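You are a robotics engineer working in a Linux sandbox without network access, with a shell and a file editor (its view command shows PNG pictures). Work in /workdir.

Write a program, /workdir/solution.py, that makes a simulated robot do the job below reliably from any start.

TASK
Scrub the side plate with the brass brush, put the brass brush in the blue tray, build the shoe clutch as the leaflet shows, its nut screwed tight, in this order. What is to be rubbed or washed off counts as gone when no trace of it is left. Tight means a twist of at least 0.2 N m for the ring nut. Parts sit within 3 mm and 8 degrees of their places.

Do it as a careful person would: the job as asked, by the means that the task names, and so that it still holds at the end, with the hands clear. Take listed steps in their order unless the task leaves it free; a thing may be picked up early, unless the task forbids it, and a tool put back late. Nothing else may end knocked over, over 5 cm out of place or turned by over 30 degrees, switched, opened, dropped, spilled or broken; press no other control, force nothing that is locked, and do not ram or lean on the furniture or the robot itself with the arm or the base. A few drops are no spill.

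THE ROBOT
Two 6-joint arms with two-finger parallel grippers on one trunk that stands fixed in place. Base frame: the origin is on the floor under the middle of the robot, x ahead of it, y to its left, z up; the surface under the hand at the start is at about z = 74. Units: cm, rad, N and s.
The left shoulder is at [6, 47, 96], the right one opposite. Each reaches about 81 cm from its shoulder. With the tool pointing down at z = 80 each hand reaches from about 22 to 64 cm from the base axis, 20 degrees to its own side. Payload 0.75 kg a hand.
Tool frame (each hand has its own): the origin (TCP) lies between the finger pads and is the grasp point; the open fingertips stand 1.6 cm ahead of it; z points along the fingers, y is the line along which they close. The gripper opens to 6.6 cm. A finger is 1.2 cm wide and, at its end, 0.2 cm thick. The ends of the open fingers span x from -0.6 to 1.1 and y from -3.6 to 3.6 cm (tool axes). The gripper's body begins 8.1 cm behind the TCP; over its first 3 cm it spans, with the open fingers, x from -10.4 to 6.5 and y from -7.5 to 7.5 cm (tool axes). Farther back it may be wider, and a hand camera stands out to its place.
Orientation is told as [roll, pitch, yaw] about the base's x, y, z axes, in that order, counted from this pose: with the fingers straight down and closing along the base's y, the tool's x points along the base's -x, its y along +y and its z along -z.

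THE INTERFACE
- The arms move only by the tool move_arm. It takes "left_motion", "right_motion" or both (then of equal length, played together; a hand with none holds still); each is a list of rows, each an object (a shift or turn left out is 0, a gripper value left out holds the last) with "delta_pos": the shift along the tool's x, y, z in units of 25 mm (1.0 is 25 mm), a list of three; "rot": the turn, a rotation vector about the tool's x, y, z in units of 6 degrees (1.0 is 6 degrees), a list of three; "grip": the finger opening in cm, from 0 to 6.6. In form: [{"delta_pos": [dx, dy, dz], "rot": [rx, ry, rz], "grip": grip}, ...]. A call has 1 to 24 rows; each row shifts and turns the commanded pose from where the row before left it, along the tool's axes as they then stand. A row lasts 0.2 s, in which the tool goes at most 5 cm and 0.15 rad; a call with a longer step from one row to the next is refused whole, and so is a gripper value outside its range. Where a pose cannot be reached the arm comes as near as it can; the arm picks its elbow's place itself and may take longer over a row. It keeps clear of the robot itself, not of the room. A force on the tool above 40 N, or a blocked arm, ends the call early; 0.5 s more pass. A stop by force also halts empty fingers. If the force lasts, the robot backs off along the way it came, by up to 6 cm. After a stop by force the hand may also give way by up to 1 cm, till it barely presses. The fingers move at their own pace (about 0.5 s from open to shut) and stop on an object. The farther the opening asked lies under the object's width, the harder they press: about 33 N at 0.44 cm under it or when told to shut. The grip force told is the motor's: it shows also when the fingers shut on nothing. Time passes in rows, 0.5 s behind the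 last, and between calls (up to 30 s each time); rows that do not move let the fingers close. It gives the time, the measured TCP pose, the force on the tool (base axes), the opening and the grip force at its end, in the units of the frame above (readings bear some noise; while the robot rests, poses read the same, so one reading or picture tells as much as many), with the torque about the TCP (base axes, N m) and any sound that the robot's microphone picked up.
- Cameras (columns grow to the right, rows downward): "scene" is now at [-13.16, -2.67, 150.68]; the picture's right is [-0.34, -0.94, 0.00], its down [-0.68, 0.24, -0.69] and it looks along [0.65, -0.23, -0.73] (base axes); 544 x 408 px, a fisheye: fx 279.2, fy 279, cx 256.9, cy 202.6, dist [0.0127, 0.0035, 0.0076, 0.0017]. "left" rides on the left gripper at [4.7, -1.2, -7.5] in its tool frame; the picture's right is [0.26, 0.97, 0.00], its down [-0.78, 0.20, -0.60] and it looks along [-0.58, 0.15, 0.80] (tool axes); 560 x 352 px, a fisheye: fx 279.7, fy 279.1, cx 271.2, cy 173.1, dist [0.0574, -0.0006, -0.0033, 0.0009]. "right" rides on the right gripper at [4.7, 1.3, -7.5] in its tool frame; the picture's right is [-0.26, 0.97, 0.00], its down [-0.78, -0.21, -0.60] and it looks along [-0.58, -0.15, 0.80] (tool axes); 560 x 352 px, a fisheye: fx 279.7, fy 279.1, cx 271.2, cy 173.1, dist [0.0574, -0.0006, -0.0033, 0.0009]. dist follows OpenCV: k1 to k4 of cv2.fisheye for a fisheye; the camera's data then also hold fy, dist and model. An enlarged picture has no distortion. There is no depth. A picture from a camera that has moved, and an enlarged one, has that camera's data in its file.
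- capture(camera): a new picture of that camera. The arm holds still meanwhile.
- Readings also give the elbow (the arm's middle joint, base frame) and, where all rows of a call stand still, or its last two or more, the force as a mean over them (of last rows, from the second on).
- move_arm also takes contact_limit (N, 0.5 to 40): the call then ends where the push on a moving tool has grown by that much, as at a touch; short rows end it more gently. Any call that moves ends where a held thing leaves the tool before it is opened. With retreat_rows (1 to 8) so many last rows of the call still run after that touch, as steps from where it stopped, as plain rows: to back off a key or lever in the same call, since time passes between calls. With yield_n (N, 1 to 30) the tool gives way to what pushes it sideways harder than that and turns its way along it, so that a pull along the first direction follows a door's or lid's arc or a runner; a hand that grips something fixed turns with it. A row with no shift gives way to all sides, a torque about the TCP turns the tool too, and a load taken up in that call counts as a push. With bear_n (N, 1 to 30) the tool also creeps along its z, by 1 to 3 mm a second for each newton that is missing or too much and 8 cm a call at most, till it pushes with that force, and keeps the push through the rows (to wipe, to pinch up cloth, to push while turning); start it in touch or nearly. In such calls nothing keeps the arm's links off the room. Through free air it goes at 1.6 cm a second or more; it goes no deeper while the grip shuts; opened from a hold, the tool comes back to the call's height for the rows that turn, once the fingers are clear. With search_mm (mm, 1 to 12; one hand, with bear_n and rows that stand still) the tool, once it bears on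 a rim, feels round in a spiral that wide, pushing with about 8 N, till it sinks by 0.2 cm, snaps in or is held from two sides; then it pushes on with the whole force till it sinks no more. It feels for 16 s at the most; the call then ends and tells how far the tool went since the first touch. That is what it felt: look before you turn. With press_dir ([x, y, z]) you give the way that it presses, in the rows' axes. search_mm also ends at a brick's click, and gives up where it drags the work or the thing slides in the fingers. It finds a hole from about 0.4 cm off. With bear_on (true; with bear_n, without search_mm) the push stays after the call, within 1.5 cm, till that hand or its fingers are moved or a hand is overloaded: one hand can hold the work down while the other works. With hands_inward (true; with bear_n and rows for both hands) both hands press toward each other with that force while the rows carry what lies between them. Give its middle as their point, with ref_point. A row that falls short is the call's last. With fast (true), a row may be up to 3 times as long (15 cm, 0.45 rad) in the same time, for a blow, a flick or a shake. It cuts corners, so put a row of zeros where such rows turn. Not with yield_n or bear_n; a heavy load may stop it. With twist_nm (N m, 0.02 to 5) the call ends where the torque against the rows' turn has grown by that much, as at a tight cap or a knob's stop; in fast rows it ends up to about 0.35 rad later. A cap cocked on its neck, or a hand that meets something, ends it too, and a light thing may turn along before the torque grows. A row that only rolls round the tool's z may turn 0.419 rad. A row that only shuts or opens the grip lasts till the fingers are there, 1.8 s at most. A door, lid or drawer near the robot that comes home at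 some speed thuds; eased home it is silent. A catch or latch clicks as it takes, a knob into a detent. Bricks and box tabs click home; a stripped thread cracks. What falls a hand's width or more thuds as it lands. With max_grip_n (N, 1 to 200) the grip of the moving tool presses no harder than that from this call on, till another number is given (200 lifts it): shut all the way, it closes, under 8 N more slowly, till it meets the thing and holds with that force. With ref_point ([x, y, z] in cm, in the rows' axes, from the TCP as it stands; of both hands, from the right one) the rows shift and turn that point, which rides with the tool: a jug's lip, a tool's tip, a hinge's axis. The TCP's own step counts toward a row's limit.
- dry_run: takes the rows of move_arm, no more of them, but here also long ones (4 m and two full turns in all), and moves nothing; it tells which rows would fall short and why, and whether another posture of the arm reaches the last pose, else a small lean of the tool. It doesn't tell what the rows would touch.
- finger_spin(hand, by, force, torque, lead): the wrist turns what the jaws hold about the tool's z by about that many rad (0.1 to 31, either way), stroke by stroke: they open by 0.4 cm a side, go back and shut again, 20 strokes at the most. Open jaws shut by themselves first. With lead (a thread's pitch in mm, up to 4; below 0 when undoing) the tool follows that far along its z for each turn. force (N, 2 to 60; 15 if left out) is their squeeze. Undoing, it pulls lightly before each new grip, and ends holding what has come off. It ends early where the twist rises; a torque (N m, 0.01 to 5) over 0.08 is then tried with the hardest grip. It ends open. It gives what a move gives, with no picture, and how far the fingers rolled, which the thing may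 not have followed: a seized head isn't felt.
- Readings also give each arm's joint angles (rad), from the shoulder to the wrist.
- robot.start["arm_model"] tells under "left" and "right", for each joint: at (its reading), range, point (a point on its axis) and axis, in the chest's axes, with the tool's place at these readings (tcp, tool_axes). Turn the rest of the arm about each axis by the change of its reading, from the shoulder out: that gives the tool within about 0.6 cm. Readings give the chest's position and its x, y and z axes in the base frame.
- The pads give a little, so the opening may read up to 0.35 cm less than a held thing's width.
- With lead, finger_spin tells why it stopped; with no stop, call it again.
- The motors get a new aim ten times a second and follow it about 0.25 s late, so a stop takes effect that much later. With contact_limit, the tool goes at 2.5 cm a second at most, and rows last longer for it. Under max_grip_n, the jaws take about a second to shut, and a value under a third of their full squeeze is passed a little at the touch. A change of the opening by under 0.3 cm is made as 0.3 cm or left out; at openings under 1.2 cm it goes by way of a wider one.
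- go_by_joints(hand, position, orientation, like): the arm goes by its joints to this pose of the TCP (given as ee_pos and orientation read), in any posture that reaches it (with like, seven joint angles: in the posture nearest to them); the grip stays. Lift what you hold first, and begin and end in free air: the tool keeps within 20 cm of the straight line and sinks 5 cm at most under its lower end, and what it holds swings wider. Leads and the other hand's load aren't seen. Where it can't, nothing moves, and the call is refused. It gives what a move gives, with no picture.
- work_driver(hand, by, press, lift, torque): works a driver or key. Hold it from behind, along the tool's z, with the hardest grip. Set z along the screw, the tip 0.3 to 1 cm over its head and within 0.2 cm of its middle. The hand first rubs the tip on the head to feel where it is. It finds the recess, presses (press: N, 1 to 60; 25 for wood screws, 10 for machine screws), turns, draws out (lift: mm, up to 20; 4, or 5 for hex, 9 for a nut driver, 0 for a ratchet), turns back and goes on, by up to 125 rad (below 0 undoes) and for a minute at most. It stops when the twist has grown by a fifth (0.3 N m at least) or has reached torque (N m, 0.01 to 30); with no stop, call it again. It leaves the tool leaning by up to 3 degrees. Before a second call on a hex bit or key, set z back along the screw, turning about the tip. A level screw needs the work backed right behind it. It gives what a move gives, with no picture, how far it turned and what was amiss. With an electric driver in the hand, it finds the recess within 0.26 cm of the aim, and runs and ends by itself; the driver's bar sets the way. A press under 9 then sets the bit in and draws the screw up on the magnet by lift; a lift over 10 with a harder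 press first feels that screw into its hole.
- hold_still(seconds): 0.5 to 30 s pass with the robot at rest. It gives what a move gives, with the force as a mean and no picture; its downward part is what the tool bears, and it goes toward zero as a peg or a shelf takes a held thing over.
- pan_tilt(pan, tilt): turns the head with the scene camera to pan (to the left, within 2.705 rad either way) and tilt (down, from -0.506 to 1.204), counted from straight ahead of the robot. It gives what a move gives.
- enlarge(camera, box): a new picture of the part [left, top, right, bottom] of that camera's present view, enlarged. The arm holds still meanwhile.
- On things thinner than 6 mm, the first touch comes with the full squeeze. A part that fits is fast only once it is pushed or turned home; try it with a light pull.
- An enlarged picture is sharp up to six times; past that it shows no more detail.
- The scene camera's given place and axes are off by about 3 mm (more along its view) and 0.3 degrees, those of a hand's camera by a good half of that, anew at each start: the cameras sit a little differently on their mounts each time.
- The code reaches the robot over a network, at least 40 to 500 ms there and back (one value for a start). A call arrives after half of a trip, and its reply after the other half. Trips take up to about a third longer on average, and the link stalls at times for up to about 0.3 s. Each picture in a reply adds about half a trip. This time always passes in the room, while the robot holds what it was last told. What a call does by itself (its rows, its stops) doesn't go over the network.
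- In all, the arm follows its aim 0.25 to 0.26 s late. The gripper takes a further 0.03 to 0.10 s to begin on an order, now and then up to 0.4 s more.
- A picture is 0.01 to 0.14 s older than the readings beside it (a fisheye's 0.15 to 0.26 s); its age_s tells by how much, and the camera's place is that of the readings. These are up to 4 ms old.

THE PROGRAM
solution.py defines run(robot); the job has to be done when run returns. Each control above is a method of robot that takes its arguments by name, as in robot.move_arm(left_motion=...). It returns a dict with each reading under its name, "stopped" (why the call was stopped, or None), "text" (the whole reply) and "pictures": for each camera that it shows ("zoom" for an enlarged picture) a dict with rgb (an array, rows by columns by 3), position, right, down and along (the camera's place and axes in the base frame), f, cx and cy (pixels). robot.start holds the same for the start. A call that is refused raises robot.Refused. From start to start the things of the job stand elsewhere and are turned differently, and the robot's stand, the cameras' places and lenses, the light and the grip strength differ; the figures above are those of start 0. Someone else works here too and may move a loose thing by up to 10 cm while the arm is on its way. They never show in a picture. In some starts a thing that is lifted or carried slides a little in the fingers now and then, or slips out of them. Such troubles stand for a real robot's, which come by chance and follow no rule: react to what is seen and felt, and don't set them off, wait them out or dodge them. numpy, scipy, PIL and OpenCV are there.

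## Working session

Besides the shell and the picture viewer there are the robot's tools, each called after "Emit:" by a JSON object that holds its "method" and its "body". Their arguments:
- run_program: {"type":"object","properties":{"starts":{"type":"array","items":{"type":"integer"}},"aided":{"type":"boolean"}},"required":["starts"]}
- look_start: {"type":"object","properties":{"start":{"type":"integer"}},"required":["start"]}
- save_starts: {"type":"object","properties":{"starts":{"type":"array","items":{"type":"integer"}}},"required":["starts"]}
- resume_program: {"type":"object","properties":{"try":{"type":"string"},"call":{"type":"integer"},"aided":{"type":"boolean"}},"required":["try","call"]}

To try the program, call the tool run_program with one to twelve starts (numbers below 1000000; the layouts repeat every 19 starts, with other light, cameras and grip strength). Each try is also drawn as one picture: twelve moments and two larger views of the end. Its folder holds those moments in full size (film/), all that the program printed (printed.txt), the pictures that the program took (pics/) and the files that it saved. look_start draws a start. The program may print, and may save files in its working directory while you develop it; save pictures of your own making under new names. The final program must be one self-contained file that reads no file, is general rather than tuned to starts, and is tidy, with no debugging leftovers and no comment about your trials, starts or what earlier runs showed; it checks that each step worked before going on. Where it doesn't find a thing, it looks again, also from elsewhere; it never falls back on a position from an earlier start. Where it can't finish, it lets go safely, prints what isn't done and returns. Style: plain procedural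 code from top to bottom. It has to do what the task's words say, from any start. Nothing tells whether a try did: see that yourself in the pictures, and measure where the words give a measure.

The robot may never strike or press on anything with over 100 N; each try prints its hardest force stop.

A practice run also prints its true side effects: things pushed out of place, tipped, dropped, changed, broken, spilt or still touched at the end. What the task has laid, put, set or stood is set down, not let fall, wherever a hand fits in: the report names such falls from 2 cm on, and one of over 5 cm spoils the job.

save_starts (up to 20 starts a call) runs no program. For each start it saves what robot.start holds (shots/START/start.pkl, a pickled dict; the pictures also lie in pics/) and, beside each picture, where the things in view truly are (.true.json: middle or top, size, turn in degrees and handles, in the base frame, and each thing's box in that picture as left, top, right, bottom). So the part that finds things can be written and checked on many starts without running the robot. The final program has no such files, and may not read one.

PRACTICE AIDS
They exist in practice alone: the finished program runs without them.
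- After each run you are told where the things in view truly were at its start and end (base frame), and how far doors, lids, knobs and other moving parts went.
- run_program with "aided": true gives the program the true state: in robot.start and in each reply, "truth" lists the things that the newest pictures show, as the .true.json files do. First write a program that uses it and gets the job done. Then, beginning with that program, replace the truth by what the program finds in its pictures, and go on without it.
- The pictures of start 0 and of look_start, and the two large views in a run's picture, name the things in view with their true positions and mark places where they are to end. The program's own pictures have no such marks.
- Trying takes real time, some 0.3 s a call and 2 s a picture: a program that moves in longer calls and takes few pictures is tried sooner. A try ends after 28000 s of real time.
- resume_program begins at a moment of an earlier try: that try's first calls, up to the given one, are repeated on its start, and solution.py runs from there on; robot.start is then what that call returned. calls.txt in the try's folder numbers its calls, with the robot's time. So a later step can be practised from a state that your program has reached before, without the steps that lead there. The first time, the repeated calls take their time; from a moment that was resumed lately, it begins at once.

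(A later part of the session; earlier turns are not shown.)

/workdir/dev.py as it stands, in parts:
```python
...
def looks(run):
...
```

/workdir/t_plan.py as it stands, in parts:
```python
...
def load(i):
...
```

```bash
cd /workdir; for s in 30 26; do echo "== $s"; sed -n '/longest_stroke/,$p' runs/011_start$s/log.txt | grep -E "NUT|move . 1[0-9] |  !|=====" | awk '{ if ($0 ~ /NUT/) {n=$0; getline_done=1; print substr($0,1,210)} else {sub(/dq.*F /,"F "); print substr($0,1,200)} }' | grep -vE "g0\.[0-9]|g-0" | awk 'NR%1==0' | head -150 | cut -c1-200 | awk '/NUT/{c++; if(c%2) next} {print}' | sed -n '1,80p'; done
```

```text
== 30
[244 293]     NUT z9.20 [('ring nut', [53.3, -2.0, 85.0], 91.0, 0), ('drive plate ', [53.3, -2.0, 80.1], -90.0, 0)]
[248 300]     NUT z9.20 [('ring nut', [53.3, -2.0, 85.0], 91.0, 0), ('drive plate ', [53.3, -2.0, 80.1], -90.0, 0)]
[252 306]   move r 13 to [53.42 -2.25 86.4 ] by [-0.72  0.98  0.4 ] err [ 0.28 -0.09  0.13] F [-12. -18.   2.] w2.66 e0.53 tz0.08 g33.3 
[253 306]     NUT z9.16 [('ring nut', [53.3, -2.0, 85.0], -9.0, 0), ('drive plate ', [53.3, -2.0, 80.1], -90.0, 0)]
[258 315]   move r 13 to [53.42 -2.25 86.36] by [-0.62  1.02  0.47] err [ 0.11 -0.05  0.07] F [-14. -19.   4.] w2.66 e0.53 tz0.10 g33.6 
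[259 315]     NUT z9.12 [('ring nut', [53.4, -2.0, 85.0], -108.0, 0), ('drive plate ', [53.4, -2.0, 80.1], -90.0, 0)]
[264 325]   move r 13 to [53.42 -2.25 86.32] by [-0.67  1.07  0.43] err [ 0.1  -0.07  0.09] F [-13. -19.   2.] w2.66 e0.59 tz0.09 g33.0 
[265 325]     NUT z9.08 [('ring nut', [53.4, -2.0, 84.9], 154.0, 0), ('drive plate ', [53.4, -2.0, 80.1], -90.0, 0)]
[270 334]   move r 13 to [53.42 -2.25 86.28] by [-0.68  1.09  0.37] err [ 0.09 -0.08  0.18] F [-11. -17.   4.] w2.66 e0.59 tz0.11 g33.4 
[271 334]     NUT z9.03 [('ring nut', [53.4, -2.0, 84.9], 55.0, 0), ('drive plate ', [53.4, -2.0, 80.1], -90.0, 0)]
[276 344]   move r 13 to [53.42 -2.25 86.23] by [-0.67  1.16  0.34] err [ 0.06 -0.06  0.17] F [-16. -20.   4.] w2.69 e0.56 tz0.14 g32.7 
[277 344]     NUT z8.98 [('ring nut', [53.4, -2.0, 84.8], -44.0, 0), ('drive plate ', [53.4, -2.0, 80.1], -90.0, 0)]
[282 354]   move r 13 to [53.42 -2.25 86.18] by [-0.66  1.14  0.41] err [ 0.04 -0.06  0.1 ] F [-14. -20.   2.] w2.66 e0.59 tz0.09 g32.9 
[283 354]     NUT z8.94 [('ring nut', [53.4, -2.0, 84.8], -142.0, 0), ('drive plate ', [53.4, -2.0, 80.1], -90.0, 0)]
[288 363]   move r 13 to [53.42 -2.25 86.14] by [-0.67  1.09  0.37] err [ 0.09 -0.04  0.15] F [-14. -20.   3.] w2.69 e0.58 tz0.10 g32.8 
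[289 363]     NUT z8.88 [('ring nut', [53.4, -2.0, 84.7], 120.0, 0), ('drive plate ', [53.4, -2.0, 80.1], -90.0, 0)]
[294 372]   move r 13 to [53.42 -2.25 86.08] by [-0.66  1.19  0.4 ] err [ 0.01 -0.07  0.12] F [-13. -20.   3.] w2.66 e0.58 tz0.11 g32.3 
[295 372]     NUT z8.83 [('ring nut', [53.4, -2.0, 84.7], 21.0, 0), ('drive plate ', [53.4, -2.0, 80.1], -90.0, 0)]
[300 382]   move r 13 to [53.42 -2.25 86.04] by [-0.64  1.13  0.33] err [ 0.05 -0.06  0.19] F [-13. -19.   3.] w2.66 e0.59 tz0.15 g32.9 
[301 382]     NUT z8.78 [('ring nut', [53.4, -2.0, 84.6], -76.0, 0), ('drive plate ', [53.4, -2.0, 80.1], -90.0, 0)]
[306 392]   move r 13 to [53.42 -2.25 85.98] by [-0.66  1.14  0.27] err [ 0.03 -0.05  0.22] F [-15. -20.   5.] w2.66 e0.58 tz0.05 g32.6 
[307 392]     NUT z8.73 [('ring nut', [53.4, -2.0, 84.6], -174.0, 0), ('drive plate ', [53.4, -2.0, 80.1], -90.0, 0)]
[312 401]   move r 13 to [53.42 -2.25 85.94] by [-0.65  0.99  0.34] err [ 0.21 -0.11  0.17] F [-12. -17.   3.] w2.69 e0.57 tz0.07 g32.9 
[313 401]     NUT z8.68 [('ring nut', [53.4, -2.0, 84.5], 87.0, 0), ('drive plate ', [53.4, -2.0, 80.1], -90.0, 0)]
[318 410]   move r 13 to [53.42 -2.25 85.89] by [-0.65  0.98  0.29] err [ 0.16 -0.04  0.22] F [-10. -16.   5.] w2.69 e0.60 tz0.14 g32.7 
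[319 410]     NUT z8.62 [('ring nut', [53.4, -2.0, 84.5], -10.0, 0), ('drive plate ', [53.4, -2.0, 80.1], -90.0, 0)]
[324 420]   move r 13 to [53.42 -2.25 85.83] by [-0.66  1.05  0.33] err [ 0.15 -0.09  0.19] F [-11. -17.   2.] w2.66 e0.59 tz0.13 g32.7 
[325 420]     NUT z8.59 [('ring nut', [53.4, -2.0, 84.4], -108.0, 0), ('drive plate ', [53.4, -2.0, 80.1], -90.0, 0)]
[330 429]   move r 13 to [53.42 -2.25 85.8 ] by [-0.67  1.09  0.32] err [ 0.08 -0.1   0.2 ] F [-10. -16.   2.] w2.66 e0.58 tz0.13 g32.5 
[331 429]     NUT z8.55 [('ring nut', [53.4, -2.0, 84.4], 153.0, 0), ('drive plate ', [53.4, -2.0, 80.1], -90.0, 0)]
[336 438]   move r 13 to [53.42 -2.25 85.75] by [-0.69  1.26  0.31] err [-0.02 -0.03  0.2 ] F [-16. -20.   5.] w2.66 e0.58 tz0.11 g33.0 
[337 438]     NUT z8.49 [('ring nut', [53.4, -2.0, 84.3], 54.0, 0), ('drive plate ', [53.4, -2.0, 80.1], -90.0, 0)]
[342 447]   move r 13 to [53.42 -2.25 85.7 ] by [-0.65  1.07  0.45] err [ 0.08 -0.07  0.08] F [-13. -18.   3.] w2.69 e0.58 tz0.09 g33.5 
[343 447]     NUT z8.45 [('ring nut', [53.4, -2.0, 84.3], -46.0, 0), ('drive plate ', [53.4, -2.0, 80.1], -90.0, 0)]
[348 457]   move r 13 to [53.42 -2.25 85.65] by [-0.63  1.05  0.3 ] err [ 0.06 -0.03  0.2 ] F [-14. -18.   4.] w2.66 e0.58 tz0.10 g33.6 
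[349 457]     NUT z8.39 [('ring nut', [53.4, -2.0, 84.2], -145.0, 0), ('drive plate ', [53.4, -2.0, 80.1], -90.0, 0)]
[354 467]   move r 13 to [53.42 -2.25 85.6 ] by [-0.68  1.12  0.33] err [ 0.09 -0.04  0.2 ] F [-14. -20.   4.] w2.69 e0.57 tz0.17 g33.1 
[355 467]     NUT z8.35 [('ring nut', [53.4, -2.0, 84.2], 119.0, 0), ('drive plate ', [53.4, -2.0, 80.1], -90.0, 0)]
[360 476]   move r 13 to [53.42 -2.25 85.56] by [-0.62  0.96  0.4 ] err [ 0.12 -0.07  0.1 ] F [-10. -16.   2.] w2.69 e0.60 tz0.10 g33.2 
[361 476]     NUT z8.30 [('ring nut', [53.4, -2.0, 84.1], 19.0, 0), ('drive plate ', [53.4, -2.0, 80.1], -90.0, 0)]
[366 488]   move r 13 to [53.42 -2.25 85.51] by [-0.68  1.09  0.33] err [ 0.07 -0.02  0.19] F [-14. -20.   5.] w2.66 e0.58 tz0.15 g33.3 
[367 488]     NUT z8.26 [('ring nut', [53.4, -2.0, 84.1], -80.0, 0), ('drive plate ', [53.4, -2.0, 80.1], -90.0, 0)]
[372 497]   move r 13 to [53.42 -2.25 85.46] by [-0.58  0.9   0.4 ] err [ 0.15 -0.07  0.13] F [-10. -16.   3.] w2.69 e0.58 tz0.10 g32.8 
[373 497]     NUT z8.19 [('ring nut', [53.4, -2.0, 84.0], -179.0, 0), ('drive plate ', [53.4, -2.0, 80.1], -90.0, 0)]
[378 507]   move r 13 to [53.42 -2.25 85.39] by [-0.65  1.01  0.39] err [ 0.14 -0.06  0.13] F [-10. -16.   2.] w2.69 e0.59 tz0.33 g32.9 
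[379 507]     NUT z8.15 [('ring nut', [53.4, -2.0, 84.0], 85.0, 0), ('drive plate ', [53.4, -2.0, 80.1], -90.0, 0)]
[384 518]   move r 13 to [53.42 -2.25 85.35] by [-0.61  1.14  0.34] err [ 0.33 -0.09  0.18] F [-11. -18.   3.] w2.69 e0.57 tz0.45 g33.1 
[385 518]     NUT z8.15 [('ring nut', [53.4, -2.0, 84.0], 81.0, 0), ('drive plate ', [53.4, -2.0, 80.1], -90.0, 0)]
[390 528]   move r 13 to [53.42 -2.25 85.36] by [-0.61  1.12  0.36] err [ 0.41 -0.06  0.17] F [-10. -16.   1.] w2.69 e0.59 tz0.45 g32.2 
[391 528]     NUT z8.15 [('ring nut', [53.4, -2.0, 84.0], 81.0, 0), ('drive plate ', [53.4, -2.0, 80.1], -90.0, 0)]
[396 540]   move r 13 to [53.42 -2.25 85.36] by [-0.66  1.03  0.41] err [ 0.11 -0.03  0.13] F [-10. -16.   2.] w2.69 e0.59 tz0.42 g32.9 
[397 540]     NUT z8.15 [('ring nut', [53.4, -2.0, 84.0], 80.0, 0), ('drive plate ', [53.4, -2.0, 80.1], -90.0, 0)]
[402 550]   move r 13 to [53.42 -2.25 85.36] by [-0.67  1.09  0.42] err [ 0.16 -0.07  0.12] F [-10. -16.   2.] w2.69 e0.60 tz0.42 g32.9 
[403 550]     NUT z8.16 [('ring nut', [53.4, -2.0, 84.0], 79.0, 0), ('drive plate ', [53.4, -2.0, 80.1], -90.0, 0)]
[406 554] ===== nut 0.12
[410 563]     NUT z8.15 [('ring nut', [53.4, -2.0, 84.0], 79.0, 0), ('drive plate ', [53.4, -2.0, 80.1], -90.0, 0)]
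[414 571]     NUT z8.15 [('ring nut', [53.4, -2.0, 84.0], 79.0, 0), ('drive plate ', [53.4, -2.0, 80.1], -90.0, 0)]
[418 573]     NUT z8.15 [('ring nut', [53.4, -2.0, 84.0], 79.0, 0), ('drive plate ', [53.4, -2.0, 80.1], -90.0, 0)]
[420 580]   move r 13 to [53.42 -2.25 85.36] by [-0.6   1.02  0.37] err [ 0.12 -0.05  0.15] F [-10. -16.   2.] w2.69 e0.62 tz0.41 g32.9 
[424 584]     NUT z8.16 [('ring nut', [53.4, -2.0, 84.0], 79.0, 0), ('drive plate ', [53.4, -2.0, 80.1], -90.0, 0)]
[426 590]   move r 13 to [53.42 -2.25 85.36] by [-0.67  1.06  0.32] err [ 0.22 -0.05  0.2 ] F [-10. -17.   2.] w2.69 e0.60 tz0.44 g32.9 
[430 595]     NUT z8.15 [('ring nut', [53.4, -2.0, 84.0], 78.0, 0), ('drive plate ', [53.4, -2.0, 80.1], -90.0, 0)]
[432 601]   move r 13 to [53.42 -2.25 85.35] by [-0.61  0.98  0.31] err [ 0.21 -0.09  0.18] F [ -9. -16.   2.] w2.69 e0.60 tz0.38 g32.8 
[436 606]     NUT z8.15 [('ring nut', [53.4, -2.0, 84.0], 78.0, 0), ('drive plate ', [53.4, -2.0, 80.1], -90.0, 0)]
[438 612]   move r 13 to [53.42 -2.25 85.36] by [-0.67  1.03  0.35] err [ 0.25 -0.03  0.18] F [-10. -18.   1.] w2.69 e0.59 tz0.41 g32.9 
[442 616]     NUT z8.15 [('ring nut', [53.3, -2.0, 84.0], 77.0, 0), ('drive plate ', [53.3, -2.0, 80.1], -90.0, 0)]
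[444 621]   move r 13 to [53.42 -2.25 85.36] by [-0.63  1.03  0.24] err [ 0.33 -0.06  0.2 ] F [-2. -4.  4.] w2.69 e0.57 tz0.20 g33.0 
[448 626]     NUT z8.16 [('ring nut', [53.3, -2.0, 84.0], 77.0, 0), ('drive plate ', [53.3, -2.0, 80.1], -90.0, 0)]
[450 630]   move r 13 to [53.42 -2.25 85.36] by [-0.63  1.07  0.44] err [ 0.24 -0.05  0.12] F [-11. -17.   3.] w2.69 e0.62 tz0.38 g33.2 
[454 635]     NUT z8.15 [('ring nut', [53.3, -2.0, 84.0], 77.0, 0), ('drive plate ', [53.3, -2.0, 80.1], -90.0, 0)]
[456 641]   move r 13 to [53.42 -2.25 85.36] by [-0.64  0.96  0.44] err [ 0.11 -0.04  0.14] F [ -9. -16.   3.] w2.69 e0.59 tz0.33 g32.9 
[460 645] ===== nut 0.04
[462 652]     NUT z8.16 [('ring nut', [53.3, -2.0, 84.0], 76.0, 0), ('drive plate ', [53.3, -2.0, 80.1], -90.0, 0)]
[466 657]     NUT z8.16 [('ring nut', [53.3, -2.0, 84.0], 76.0, 0), ('drive plate ', [53.3, -2.0, 80.1], -90.0, 0)]
[470 662]     NUT z8.16 [('ring nut', [53.3, -2.0, 84.0], 76.0, 0), ('drive plate ', [53.3, -2.0, 80.1], -90.0, 0)]
[472 667]   move r 13 to [53.42 -2.28 85.36] by [-0.56  0.95  0.36] err [0.27 0.   0.14] F [-10. -16.   4.] w2.69 e0.60 tz0.37 g33.2 
[476 672]     NUT z8.14 [('ring nut', [53.3, -2.0, 84.0], 76.0, 0), ('drive plate ', [53.3, -2.0, 80.1], -90.0, 0)]
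[478 678]   move r 13 to [53.42 -2.28 85.35] by [-0.64  1.04  0.36] err [ 0.36 -0.07  0.23] F [-10. -16.   2.] w2.69 e0.60 tz0.36 g32.9 
[482 683]     NUT z8.15 [('ring nut', [53.3, -2.0, 84.0], 76.0, 0), ('drive plate ', [53.3, -2.0, 80.1], -90.0, 0)]
[484 689]   move r 13 to [53.42 -2.28 85.35] by [-0.64  1.03  0.37] err [ 0.36 -0.05  0.18] F [ -9. -16.   1.] w2.69 e0.60 tz0.39 g32.9 
== 26
[165 215]     NUT z9.20 [('ring nut', [53.3, -7.0, 85.0], -158.0, 0), ('drive plate ', [53.3, -7.0, 80.1], -90.0, 0)]
[169 224]     NUT z9.20 [('ring nut', [53.3, -7.0, 85.0], -158.0, 0), ('drive plate ', [53.3, -7.0, 80.1], -90.0, 0)]
[173 226]     NUT z9.20 [('ring nut', [53.3, -7.0, 85.0], -158.0, 0), ('drive plate ', [53.3, -7.0, 80.1], -90.0, 0)]
[176 234]   move r 18 to [53.31 -7.12 86.39] by [-0.47  1.63  1.27] err [-0.08 -0.03  0.25] F [-14. -17.   3.] w2.69 e0.58 tz0.13 g32.6 
[180 239]     NUT z9.14 [('ring nut', [53.3, -7.0, 85.0], 69.0, 0), ('drive plate ', [53.3, -7.0, 80.1], -90.0, 0)]
[184 247]   move r 18 to [53.31 -7.12 86.33] by [-0.2   1.32  1.36] err [ 0.   -0.04  0.17] F [-14. -19.   2.] w2.66 e0.55 tz0.26 g32.8 
[185 247]     NUT z9.09 [('ring nut', [53.3, -7.0, 84.9], -66.0, 0), ('drive plate ', [53.3, -7.0, 80.1], -90.0, 0)]
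[190 257]   move r 17 to [53.31 -7.12 86.28] by [-0.23  1.32  1.39] err [-0.04  0.02  0.18] F [-14. -18.   2.] w2.69 e0.60 tz0.14 g33.0 
[191 257]     NUT z9.01 [('ring nut', [53.3, -7.0, 84.9], 163.0, 0), ('drive plate ', [53.3, -7.0, 80.1], -90.0, 0)]
[196 268]   move r 17 to [53.31 -7.12 86.2 ] by [-0.14  1.3   1.44] err [ 0.02 -0.03  0.07] F [-15. -20.   2.] w2.69 e0.56 tz0.15 g32.9 
[197 268]     NUT z8.96 [('ring nut', [53.3, -7.0, 84.8], 30.0, 0), ('drive plate ', [53.3, -7.0, 80.1], -90.0, 0)]
[202 280]   move r 17 to [53.31 -7.12 86.15] by [-0.2   1.28  1.39] err [ 0.02 -0.04  0.14] F [-14. -20.   3.] w2.66 e0.57 tz0.18 g33.1 
[203 280]     NUT z8.88 [('ring nut', [53.3, -7.0, 84.7], -103.0, 0), ('drive plate ', [53.3, -7.0, 80.1], -90.0, 0)]
[208 291]   move r 17 to [53.31 -7.12 86.07] by [-0.18  1.23  1.46] err [ 0.06 -0.04  0.07] F [-11. -16.   1.] w2.69 e0.58 tz0.20 g32.4 
[209 291]     NUT z8.81 [('ring nut', [53.4, -7.0, 84.7], 127.0, 0), ('drive plate ', [53.4, -7.0, 80.1], -90.0, 0)]
[214 302]   move r 17 to [53.31 -7.12 86.01] by [-0.18  1.3   1.46] err [ 0.   -0.    0.06] F [-12. -18.   1.] w2.69 e0.57 tz0.16 g32.8 
[215 302]     NUT z8.76 [('ring nut', [53.4, -7.0, 84.6], -3.0, 0), ('drive plate ', [53.4, -7.0, 80.1], -90.0, 0)]
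[220 312]   move r 17 to [53.31 -7.12 85.95] by [-0.17  1.33  1.43] err [ 0.02 -0.07  0.1 ] F [-13. -19.   3.] w2.66 e0.56 tz0.22 g33.0 
[221 312]     NUT z8.70 [('ring nut', [53.4, -7.0, 84.5], -135.0, 0), ('drive plate ', [53.4, -7.0, 80.1], -90.0, 0)]
[226 324]   move r 17 to [53.31 -7.12 85.89] by [-0.12  1.34  1.37] err [-0.01 -0.05  0.14] F [-14. -19.   1.] w2.66 e0.57 tz0.14 g33.0 
[227 324]     NUT z8.62 [('ring nut', [53.4, -7.0, 84.5], 97.0, 0), ('drive plate ', [53.4, -7.0, 80.1], -90.0, 0)]
[232 336]   move r 17 to [53.31 -7.12 85.81] by [-0.13  1.42  1.32] err [-0.04 -0.01  0.19] F [-16. -19.   6.] w2.69 e0.56 tz0.12 g33.4 
[233 336]     NUT z8.56 [('ring nut', [53.4, -7.0, 84.4], -33.0, 0), ('drive plate ', [53.4, -7.0, 80.1], -90.0, 0)]
[238 347]   move r 17 to [53.31 -7.12 85.75] by [-0.09  1.41  1.46] err [-0.09 -0.    0.06] F [-14. -19.   3.] w2.66 e0.56 tz0.14 g32.5 
[239 347]     NUT z8.52 [('ring nut', [53.4, -7.0, 84.3], -162.0, 0), ('drive plate ', [53.4, -7.0, 80.1], -90.0, 0)]
[244 358]   move r 17 to [53.31 -7.12 85.71] by [-0.06  1.34  1.43] err [-0.02 -0.01  0.08] F [-14. -20.   3.] w2.69 e0.56 tz0.15 g33.0 
[245 358]     NUT z8.46 [('ring nut', [53.4, -7.0, 84.3], 72.0, 0), ('drive plate ', [53.4, -7.0, 80.1], -90.0, 0)]
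[250 369]   move r 17 to [53.31 -7.12 85.65] by [-0.1   1.53  1.37] err [-0.14  0.04  0.12] F [-17. -20.   3.] w2.66 e0.56 tz0.15 g32.8 
[251 369]     NUT z8.40 [('ring nut', [53.4, -7.0, 84.2], -56.0, 0), ('drive plate ', [53.4, -7.0, 80.1], -90.0, 0)]
[256 382]   move r 17 to [53.31 -7.12 85.59] by [-0.1   1.4   1.37] err [-0.07 -0.01  0.12] F [-16. -21.   4.] w2.66 e0.55 tz0.14 g32.4 
[257 382]     NUT z8.34 [('ring nut', [53.4, -6.9, 84.2], 176.0, 0), ('drive plate ', [53.4, -6.9, 80.1], -90.0, 0)]
[262 395]   move r 17 to [53.31 -7.12 85.53] by [-0.09  1.43  1.29] err [-0.14  0.04  0.22] F [-15. -20.   4.] w2.66 e0.57 tz0.13 g33.1 
[263 395]     NUT z8.28 [('ring nut', [53.4, -6.9, 84.1], 49.0, 0), ('drive plate ', [53.4, -6.9, 80.1], -90.0, 0)]
[268 408]   move r 17 to [53.31 -7.12 85.47] by [-0.08  1.36  1.49] err [-0.01 -0.03  0.02] F [-14. -20.   3.] w2.69 e0.56 tz0.19 g32.4 
[269 408]     NUT z8.22 [('ring nut', [53.4, -6.9, 84.0], -79.0, 0), ('drive plate ', [53.4, -6.9, 80.1], -90.0, 0)]
[274 419]   move r 17 to [53.31 -7.12 85.41] by [-0.01  1.29  1.37] err [ 0.03 -0.06  0.1 ] F [-12. -16.   3.] w2.69 e0.59 tz0.36 g33.0 
[275 419]     NUT z8.17 [('ring nut', [53.4, -6.9, 84.0], -166.0, 0), ('drive plate ', [53.4, -6.9, 80.1], -90.0, 0)]
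[280 430]   move r 17 to [53.31 -7.12 85.36] by [-0.13  1.31  1.38] err [ 0.07 -0.04  0.15] F [-13. -17.   1.] w2.69 e0.56 tz0.37 g32.5 
[281 430]     NUT z8.16 [('ring nut', [53.4, -7.0, 84.0], -167.0, 0), ('drive plate ', [53.4, -7.0, 80.1], -90.0, 0)]
[286 443]   move r 17 to [53.31 -7.12 85.35] by [-0.16  1.47  1.43] err [ 0.09 -0.07  0.08] F [-13. -17.   2.] w2.69 e0.55 tz0.34 g32.5 
[287 443]     NUT z8.17 [('ring nut', [53.4, -7.0, 84.0], -168.0, 0), ('drive plate ', [53.4, -7.0, 80.1], -90.0, 0)]
[290 446] ===== nut 0.12
[295 457]     NUT z8.17 [('ring nut', [53.4, -7.0, 84.0], -168.0, 0), ('drive plate ', [53.4, -7.0, 80.1], -90.0, 0)]
[299 466]     NUT z8.17 [('ring nut', [53.4, -7.0, 84.0], -168.0, 0), ('drive plate ', [53.4, -7.0, 80.1], -90.0, 0)]
[303 468]     NUT z8.17 [('ring nut', [53.4, -7.0, 84.0], -168.0, 0), ('drive plate ', [53.4, -7.0, 80.1], -90.0, 0)]
[306 472]   ! move_arm stopped in row 4 (right hand): the torque grew by the amount asked; the commanded pose is now the measured one 
[306 472]   move r 16 to [53.3  -7.14 85.36] by [-0.12  1.29  1.42] err [-0.12 -1.2  -1.16] F [-12.  -6.   0.] w2.69 e1.02 tz-0.22 g32.8 STOP
[316 479] ===== nut 0.04
[320 488]     NUT z8.17 [('ring nut', [53.4, -7.0, 84.0], -168.0, 0), ('drive plate ', [53.4, -7.0, 80.1], -90.0, 0)]
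[321 492]   move r 16 to [53.37 -7.08 86.32] by [-0.43  1.01 -0.33] err [-0.46  0.64  0.07] F [-10. -12.   1.] w4.62 e0.71 tz0.17 g1.3 
[324 496]     NUT z8.17 [('ring nut', [53.4, -7.0, 84.0], -168.0, 0), ('drive plate ', [53.4, -7.0, 80.1], -90.0, 0)]
[328 498]     NUT z8.17 [('ring nut', [53.4, -7.0, 84.0], -168.0, 0), ('drive plate ', [53.4, -7.0, 80.1], -90.0, 0)]
[331 504]   move r 16 to [53.37 -7.08 85.36] by [-0.06  1.14  1.21] err [ 0.06 -0.06  0.21] F [-11. -17.   3.] w2.69 e0.67 tz0.40 g33.6 
[335 510]     NUT z8.17 [('ring nut', [53.4, -7.0, 84.0], -168.0, 0), ('drive plate ', [53.4, -7.0, 80.1], -90.0, 0)]
[339 512]     NUT z8.17 [('ring nut', [53.4, -7.0, 84.0], -168.0, 0), ('drive plate ', [53.4, -7.0, 80.1], -90.0, 0)]
[341 514]   ! move_arm stopped in row 2 (right hand): the torque grew by the amount asked; the commanded pose is now the measured one 
[341 514]   move r 16 to [53.37 -7.08 85.36] by [-0.08  1.43  1.3 ] err [ 0.03 -1.41 -1.27] F [-15.  -7.   1.] w2.69 e0.79 tz-0.42 g33.3 STOP
[345 516]     NUT z8.99 [('ring nut', [53.4, -7.0, 84.0], -168.0, 0), ('drive plate ', [53.4, -7.0, 80.1], -90.0, 0)]
[349 519]     NUT z8.99 [('ring nut', [53.4, -7.0, 84.0], -168.0, 0), ('drive plate ', [53.4, -7.0, 80.1], -90.0, 0)]
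```

```bash
cd /workdir; ls runs/011_start30; tail -20 runs/011_start30/printed.txt; cat runs/011_start30/*.json 2>/dev/null | head -50
```

```text
calls.txt
dry.pkl
film
film.png
log.txt
looks.pkl
pics
printed.txt
solution.py
```

```bash
cd /workdir; cat > /tmp/a.py <<'E'
import re,glob,numpy as np
for d in sorted(glob.glob('runs/011*')):
    L=open(d+'/log.txt').read().split('\n')
    g={'l':[],'r':[]}
    for l in L:
        m=re.search(r'move (.) .* w([\d.]+) e.* g([\d.]+)',l)
        if m and float(m[3])>10: g[m[1]].append(float(m[3]))
    print(d,{k:np.percentile(v,[10,50,90]).round(1).tolist() for k,v in g.items() if v})
    on=False;tz=[]
    for l in L:
        if 'longest_stroke' in l and '->' in l: on=True; tz.append('|')
        m=re.search(r'move (.) (\d+) .* w(2\.[\d]+) e.* tz([-\d.]+) g([\d.]+)',l)
        if on and m and float(m[5])>10: tz.append(m[4])
    print('   ',' '.join(tz))
E
python3 /tmp/a.py; grep -h "grip_force\|33 N" -r start0/*.txt 2>/dev/null | head; for s in 23 25 33; do echo == $s; sed -n '/longest_stroke/,$p' runs/011_start$s/log.txt | grep NUT | sed -E "s/.*NUT (z[0-9.]+) \[\('ring nut', \[[^]]*\], ([-0-9.]+).*/\1:\2/" | uniq | tr '\n' ' '; echo; done
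```

```text
runs/011_start19 {'l': [32.7, 33.1, 33.4], 'r': [33.1, 33.1, 33.3]}
    
runs/011_start20 {'l': [29.7, 31.0, 31.4], 'r': [30.8, 31.0, 31.3]}
    
runs/011_start22 {'l': [29.7, 30.8, 31.4], 'r': [30.5, 31.0, 31.3]}
    
runs/011_start23 {'l': [30.6, 30.9, 31.3], 'r': [30.6, 31.0, 31.2]}
    | 0.13 0.16 0.15 0.23 0.21 0.16 0.17 0.18 0.15 0.17 0.07 0.20 0.16 0.22 0.17 0.17 0.17 0.13 0.21 0.25 0.41 0.42 | |
runs/011_start24 {'l': [32.4, 33.0, 33.5], 'r': [32.4, 32.8, 33.4]}
    | 0.15 0.15 0.10 0.17 0.13 0.13 0.14 0.17 0.14 0.15 0.19 0.17 0.22 0.10 0.13 0.15 0.20 0.33 0.39 | | 0.36
runs/011_start25 {'l': [29.2, 33.0, 33.3], 'r': [32.7, 33.1, 33.5]}
    | 0.09 0.16 0.22 0.07 0.11 0.15 0.14 0.11 0.15 0.07 0.15 0.14 0.13 0.08 0.14 0.15 0.09 0.08 0.13 0.17 0.10 0.12 0.47 0.32 0.35 0.37 0.33 | |
runs/011_start26 {'l': [32.8, 33.0, 33.3], 'r': [32.4, 32.9, 33.2]}
    | 0.13 0.26 0.14 0.15 0.18 0.20 0.16 0.22 0.14 0.12 0.14 0.15 0.15 0.14 0.13 0.19 0.36 0.37 0.34 | -0.22 | 0.40 -0.42
runs/011_start30 {'l': [32.7, 33.1, 33.4], 'r': [32.7, 33.0, 33.4]}
    | 0.08 0.10 0.09 0.11 0.14 0.09 0.10 0.11 0.15 0.05 0.07 0.14 0.13 0.13 0.11 0.09 0.10 0.17 0.10 0.15 0.10 0.33 0.45 0.45 0.42 0.42 | 0.41 0.44 0.38 0.41 0.20 0.38 0.33 | 0.37 0.36 0.39 0.37 0.32 0.25 0.36
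runs/011_start33 {'l': [32.7, 33.1, 33.4], 'r': [32.5, 32.8, 33.5]}
    | | 0.26 0.21 0.13 0.17 0.15 0.12 0.16 | 0.17 0.17 0.16 0.15 0.17 0.22 0.18
runs/011_start34 {'l': [31.1, 32.9, 33.3], 'r': [30.0, 32.7, 33.0]}
    
runs/011_start36 {'l': [21.3, 22.7, 23.1], 'r': [22.9, 23.1, 23.3]}
    
runs/011_start37 {'l': [20.6, 21.1, 21.4], 'r': [20.6, 21.0, 21.3]}
    
== 23
z9.20:124.0 z9.14:20.0 z9.09:-83.0 z9.04:168.0 z9.00:66.0 z8.92:-43.0 z8.86:-145.0 z8.81:107.0 z8.76:6.0 z8.72:-101.0 z8.66:156.0 z8.62:48.0 z8.58:-53.0 z8.54:-158.0 z8.50:99.0 z8.44:-8.0 z8.44:-9.0 z8.39:-111.0 z8.34:144.0 z8.28:38.0 z8.24:-69.0 z8.20:-171.0 z8.15:116.0 z8.17:116.0 z8.15:115.0 
== 25
z9.20:159.0 z9.19:76.0 z9.14:-11.0 z9.10:-101.0 z9.05:168.0 z9.01:76.0 z8.95:-20.0 z8.90:-115.0 z8.86:149.0 z8.77:56.0 z8.77:-41.0 z8.69:-137.0 z8.69:-138.0 z8.65:126.0 z8.63:28.0 z8.59:-68.0 z8.53:-165.0 z8.49:98.0 z8.44:3.0 z8.40:-93.0 z8.35:171.0 z8.31:74.0 z8.25:-22.0 z8.22:-120.0 z8.17:151.0 z8.16:150.0 z8.16:149.0 z8.16:148.0 z8.17:148.0 z8.16:148.0 z10.04:147.0 z8.25:147.0 z10.09:147.0 
== 33
z9.20:-98.0 z8.25:-98.0 z8.16:158.0 z8.25:56.0 z8.25:57.0 z8.18:-41.0 z8.26:-143.0 z8.16:116.0 z8.18:15.0 z8.17:-88.0 z8.19:171.0 z8.18:69.0 z8.17:-32.0 z8.17:-134.0 z8.19:123.0 z8.18:20.0 z8.17:-82.0 
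```

```bash
cd /workdir; cat > /tmp/a.py <<'E'
import pickle
f=open('runs/011_start30/looks.pkl','rb');L=[]
while True:
    try:L.append(pickle.load(f))
    except EOFError:break
Z=[l for l in L if 'pic' in l]
for l in Z:
    if l['n'] in (373,403):
        print(l['n']); [print('  ',t) for t in l['truth']]
E
python3 /tmp/a.py; sed -n '480,492p' runs/011_start30/calls.txt | cut -c1-200; grep -n "^\[37[0-9] " runs/011_start30/log.txt | cut -c1-200; cat runs/011_start30/printed.txt | tail; cat build.py; cat dev.py | head -60
```

```text
373
   {'name': 'brass brush', 'centre': [36.0, 2.6, 76.0], 'size': [17.0, 1.6, 3.2], 'yaw': 19.0, 'tilt': 90, 'foot_top_z': [75.2, 76.8]}
   {'name': 'side plate', 'centre': [53.3, -1.9, 79.9], 'size': [9.6, 9.5, 0.2], 'yaw': -120.0, 'tilt': 0, 'foot_top_z': [79.8, 80.0]}
   {'name': 'tin', 'top': [54.8, 21.2, 75.6], 'size': [6.2, 19.9], 'yaw': -93.0}
   {'name': 'clutch shoe', 'centre': [47.6, -15.5, 75.9], 'size': [4.9, 6.1, 1.5], 'yaw': -38.0, 'tilt': 0, 'foot_top_z': [75.2, 76.7]}
   {'name': 'clutch shoe', 'centre': [40.8, -25.3, 75.9], 'size': [4.9, 6.1, 1.5], 'yaw': 54.0, 'tilt': 0, 'foot_top_z': [75.2, 76.7]}
   {'name': 'clutch shoe', 'centre': [30.9, -21.8, 75.7], 'size': [4.9, 6.1, 1.5], 'yaw': 15.0, 'tilt': 18, 'foot_top_z': [74.0, 77.4]}
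   {'name': 'clutch drum', 'centre': [53.4, -1.9, 81.0], 'size': [10.8, 10.8, 4.8], 'yaw': 111.0, 'tilt': 0, 'foot_top_z': [78.6, 83.4]}
   {'name': 'ring nut', 'centre': [53.4, -2.0, 84.0], 'size': [2.8, 2.8, 1.2], 'yaw': -179.0, 'tilt': 0, 'foot_top_z': [83.4, 84.6]}
   {'name': 'drive plate on its holder', 'centre': [53.4, -2.0, 80.1], 'size': [14.0, 14.0, 9.8], 'yaw': -90.0, 'tilt': 0, 'foot_top_z': [75.2, 85.0]}
   {'name': 'shoe clutch board', 'centre': [47.9, -2.0, 75.4], 'size': [52.0, 32.0, 2.8], 'yaw': -90.0, 'tilt': 0, 'foot_top_z': [74.0, 76.8]}
   {'name': 'shoe clutch leaflet', 'centre': [78.4, -4.6, 87.3], 'size': [42.0, 19.3, 26.5], 'yaw': -83.0, 'tilt': 0, 'foot_top_z': [74.0, 100.5]}
   {'name': 'blue tray', 'centre': [54.8, 21.2, 76.1], 'size': [6.8, 20.5, 1.8], 'yaw': -93.0, 'tilt': 0, 'foot_top_z': [75.2, 77.0]}
   {'name': 'orange washing basket', 'centre': [67.3, 38.3, 78.2], 'size': [23.0, 30.0, 8.5], 'yaw': -86.0, 'tilt': 0, 'foot_top_z': [74.0, 82.5]}
   {'name': 'blue work shirt', 'centre': [69.5, 39.3, 78.8], 'corners': [[63.0, 27.8, 75.4], [77.5, 33.5, 80.5], [75.9, 48.9, 74.7], [54.1, 44.4, 75.1]], 'top_z': 88.8, 'own_corners': [[67.9, 48.6, 74.8], [71.5, 38.3, 74.6], [55.9, 46.2, 75.6], [74.9, 46.6, 74.5]], 'lies_open': 0.12, 'neck': [67.0, 27.9, 74.8]}
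403
   {'name': 'brass brush', 'centre': [36.0, 2.6, 76.0], 'size': [17.0, 1.6, 3.2], 'yaw': 19.0, 'tilt': 90, 'foot_top_z': [75.2, 76.8]}
   {'name': 'side plate', 'centre': [53.3, -2.0, 79.9], 'size': [9.6, 9.5, 0.2], 'yaw': -120.0, 'tilt': 0, 'foot_top_z': [79.8, 80.0]}
   {'name': 'tin', 'top': [54.8, 21.2, 75.6], 'size': [6.2, 19.9], 'yaw': -93.0}
   {'name': 'clutch shoe', 'centre': [47.6, -15.5, 75.9], 'size': [4.9, 6.1, 1.5], 'yaw': -38.0, 'tilt': 0, 'foot_top_z': [75.2, 76.7]}
   {'name': 'clutch shoe', 'centre': [40.8, -25.3, 75.9], 'size': [4.9, 6.1, 1.5], 'yaw': 54.0, 'tilt': 0, 'foot_top_z': [75.2, 76.7]}
   {'name': 'clutch shoe', 'centre': [30.9, -21.8, 75.7], 'size': [4.9, 6.1, 1.5], 'yaw': 15.0, 'tilt': 18, 'foot_top_z': [74.0, 77.4]}
   {'name': 'clutch drum', 'centre': [53.3, -2.0, 81.0], 'size': [10.8, 10.8, 4.8], 'yaw': 111.0, 'tilt': 0, 'foot_top_z': [78.6, 83.4]}
   {'name': 'ring nut', 'centre': [53.4, -2.0, 84.0], 'size': [2.8, 2.8, 1.2], 'yaw': 79.0, 'tilt': 0, 'foot_top_z': [83.4, 84.6]}
   {'name': 'drive plate on its holder', 'centre': [53.4, -2.0, 80.1], 'size': [14.0, 14.0, 9.8], 'yaw': -90.0, 'tilt': 0, 'foot_top_z': [75.2, 85.0]}
   {'name': 'shoe clutch board', 'centre': [47.9, -2.0, 75.4], 'size': [52.0, 32.0, 2.8], 'yaw': -90.0, 'tilt': 0, 'foot_top_z': [74.0, 76.8]}
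   {'name': 'shoe clutch leaflet', 'centre': [78.4, -4.6, 87.3], 'size': [42.0, 19.3, 26.5], 'yaw': -83.0, 'tilt': 0, 'foot_top_z': [74.0, 100.5]}
   {'name': 'blue tray', 'centre': [54.8, 21.2, 76.1], 'size': [6.8, 20.5, 1.8], 'yaw': -93.0, 'tilt': 0, 'foot_top_z': [75.2, 77.0]}
   {'name': 'orange washing basket', 'centre': [67.3, 38.3, 78.2], 'size': [23.0, 30.0, 8.5], 'yaw': -86.0, 'tilt': 0, 'foot_top_z': [74.0, 82.5]}
   {'name': 'blue work shirt', 'centre': [69.5, 39.3, 78.8], 'corners': [[63.0, 27.8, 75.4], [77.5, 33.5, 80.5], [75.9, 48.9, 74.7], [54.1, 44.4, 75.1]], 'top_z': 88.8, 'own_corners': [[67.9, 48.6, 74.8], [71.5, 38.3, 74.6], [55.9, 46.2, 75.6], [74.9, 46.6, 74.5]], 'lies_open': 0.12, 'neck': [67.0, 27.9, 74.8]}
480 492.9 s enlarge
481 494.0 s move_arm
482 497.4 s move_arm
483 497.5 s enlarge
484 498.6 s move_arm
485 502.0 s move_arm
486 502.1 s enlarge
487 503.2 s move_arm
488 506.6 s move_arm
489 506.6 s enlarge
490 507.8 s move_arm
491 511.1 s move_arm
492 511.4 s enlarge
560:[370 493]     fit holder q0.80 d [-0.04  0.06  0.01] r [ 0.3 -0.   0.7] 1
561:[370 493]     hand r off [ 0.78 -0.78  0.17] twist [ 0.6  2.7 -1.2] band [ 4. 39. 16.  6. 11.  7.]
562:[370 493]     NUT z8.26 [('ring nut', [53.4, -2.0, 84.1], -80.0, 0), ('drive plate ', [53.4, -2.0, 80.1], -90.0, 0)]
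563:[372 497]   move r 13 to [53.42 -2.25 85.46] by [-0.58  0.9   0.4 ] err [ 0.15 -0.07  0.13] dq -4* 2 -10 8* 6 2* F [-10. -16.   3.] w2.69 e0.58 tz0.10 g32.8 
564:[373 497]     fit nut q0.66 d [ 0.1  -0.01 -0.04] r [ 0.3 -0.1 -0.5] 1
565:[373 497]     fit holder q0.86 d [-0.06 -0.    0.02] r [ 0.  -0.1 -0.4] 1
566:[373 497]     hand r off [ 0.9  -1.3  -0.38] twist [ 0.7  1.9 -1.5] band [ 4. 39. 16.  6. 11.  7.]
567:[373 497]     NUT z8.19 [('ring nut', [53.4, -2.0, 84.0], -179.0, 0), ('drive plate ', [53.4, -2.0, 80.1], -90.0, 0)]
568:[375 502]   move r 13 to [53.89 -2.77 85.54] by [ 0.48 -1.   -0.36] err [ 0.18 -0.    0.02] dq -3* 7 -13 2* 7 5* F [-15. -10.   2.] w4.59 e0.69 tz-0.05 g0.1 
569:[376 502]     fit holder q0.80 d [-0.   -0.06  0.04] r [-0.1  0.1  0.1] 1
570:[376 502]     hand r off [ 0.77 -0.74  0.13] twist [ 0.7  2.6 -1.2] band [ 4. 39. 16.  6. 11.  7.]
571:[376 502]     NUT z8.19 [('ring nut', [53.4, -2.0, 84.0], -179.0, 0), ('drive plate ', [53.4, -2.0, 80.1], -90.0, 0)]
572:[378 507]   move r 13 to [53.42 -2.25 85.39] by [-0.65  1.01  0.39] err [ 0.14 -0.06  0.13] dq -4* -1 -4 7* 0 -28* F [-10. -16.   2.] w2.69 e0.59 tz0.33 g32.9 
573:[379 507]     fit nut q0.67 d [ 0.03 -0.    0.03] r [-0.2  0.1  0.3] 1
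574:[379 507]     fit holder q0.85 d [ 0.   -0.03 -0.02] r [-0.2  0.2  0.1] 1
575:[379 507]     hand r off [ 0.88 -1.29 -0.37] twist [ 0.9  1.7 -1.6] band [ 4. 39. 16.  6. 11.  7.]
576:[379 507]     NUT z8.15 [('ring nut', [53.4, -2.0, 84.0], 85.0, 0), ('drive plate ', [53.4, -2.0, 80.1], -90.0, 0)]
import glob,sys
src=''.join(open(f).read() for f in sorted(glob.glob('/workdir/src/[a-y]_*.py')))
for f in sys.argv[1:]: src+='\n'+open(f).read()
open('/workdir/solution.py','w').write(src.rstrip()+'\n')
print(len(src.split('\n')),'lines')
import glob,pickle,sys,time
for f in sorted(glob.glob('/workdir/src/[a-y]_*.py')): exec(compile(open(f).read(),f,'exec'))
def overlay(pic,items,k=1.5,others=()):
    im=cv2.resize(np.ascontiguousarray(pic['rgb']),None,fx=k,fy=k,interpolation=cv2.INTER_CUBIC)
    for j,(thing,pose) in enumerate(items):
        E=visible_edges(pic,thing,pose,[x for i,x in enumerate(items) if i!=j]+list(others))
        for u in project(pic,apply(pose,E[:,:3])): cv2.circle(im,(int((u[0]+.5)*k*8-4),int((u[1]+.5)*k*8-4)),8,[(0,255,0),(255,255,0),(0,255,255),(255,0,255)][j%4],-1,cv2.LINE_AA,3)
    return im
def sheet(ims,out='/workdir/v/a.png',cols=3,size=560):
    ims=[cv2.resize(im,(size,int(size*im.shape[0]/im.shape[1])),interpolation=cv2.INTER_AREA) for im in ims]
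    h=max(i.shape[0] for i in ims); W=np.zeros((h*((len(ims)+cols-1)//cols),size*cols,3),np.uint8)
    for j,im in enumerate(ims): W[j//cols*h:j//cols*h+im.shape[0],j%cols*size:j%cols*size+size]=im
    cv2.imwrite(out,W[...,::-1])
def label(im,text):
    im=np.ascontiguousarray(im).copy(); cv2.putText(im,text,(5,24),0,im.shape[1]/900,(255,255,0),2); return im
def rpose(r,h): return frame(r[h+'_ee_pos'],Rotation.from_euler('xyz',r[h+'_orientation']).as_matrix()@TOOL_DOWN)
np.set_printoptions(precision=2,suppress=True,linewidth=160)
def looks(run):
    L={}; f=open(f'/workdir/runs/{run}/looks.pkl','rb')
    while True:
        try: r=pickle.load(f)
        except EOFError: break
        if 'pic' in r:
            r['pic']['rgb']=cv2.imdecode(r['pic']['jpg'],1); r['fits']=[]; L[r['n']]=r
        elif r['fit'] in L: L[r['fit']]['fits'].append((r['name'],camera_pose(L[r['fit']]['pic'])@r['pose'],r['q']))
    return L
SH=dict(holder=HOLDER,shoe=SHOE,plate=PLATE,drum=DRUM,nut=NUT,brush=BRUSH,tray=TRAY,board=BOARD,surroundings=SURROUNDINGS)
def show(run,ns,cols=3,size=560,fits=True):
    L=looks(run); ims=[]
    for n in ns:
        r=L[n]; best={}
        for nm,p,q in r['fits']:
            if q>=best.get(nm,(0,0))[1]: best[nm]=(p,q)
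        ims.append(label(overlay(r['pic'],[(SH[nm],p) for nm,(p,q) in best.items()] if fits else []),f"{n} "+" ".join(f"{nm} {q:.2f}" for nm,(p,q) in best.items())))
    sheet(ims,cols=cols,size=size)
```

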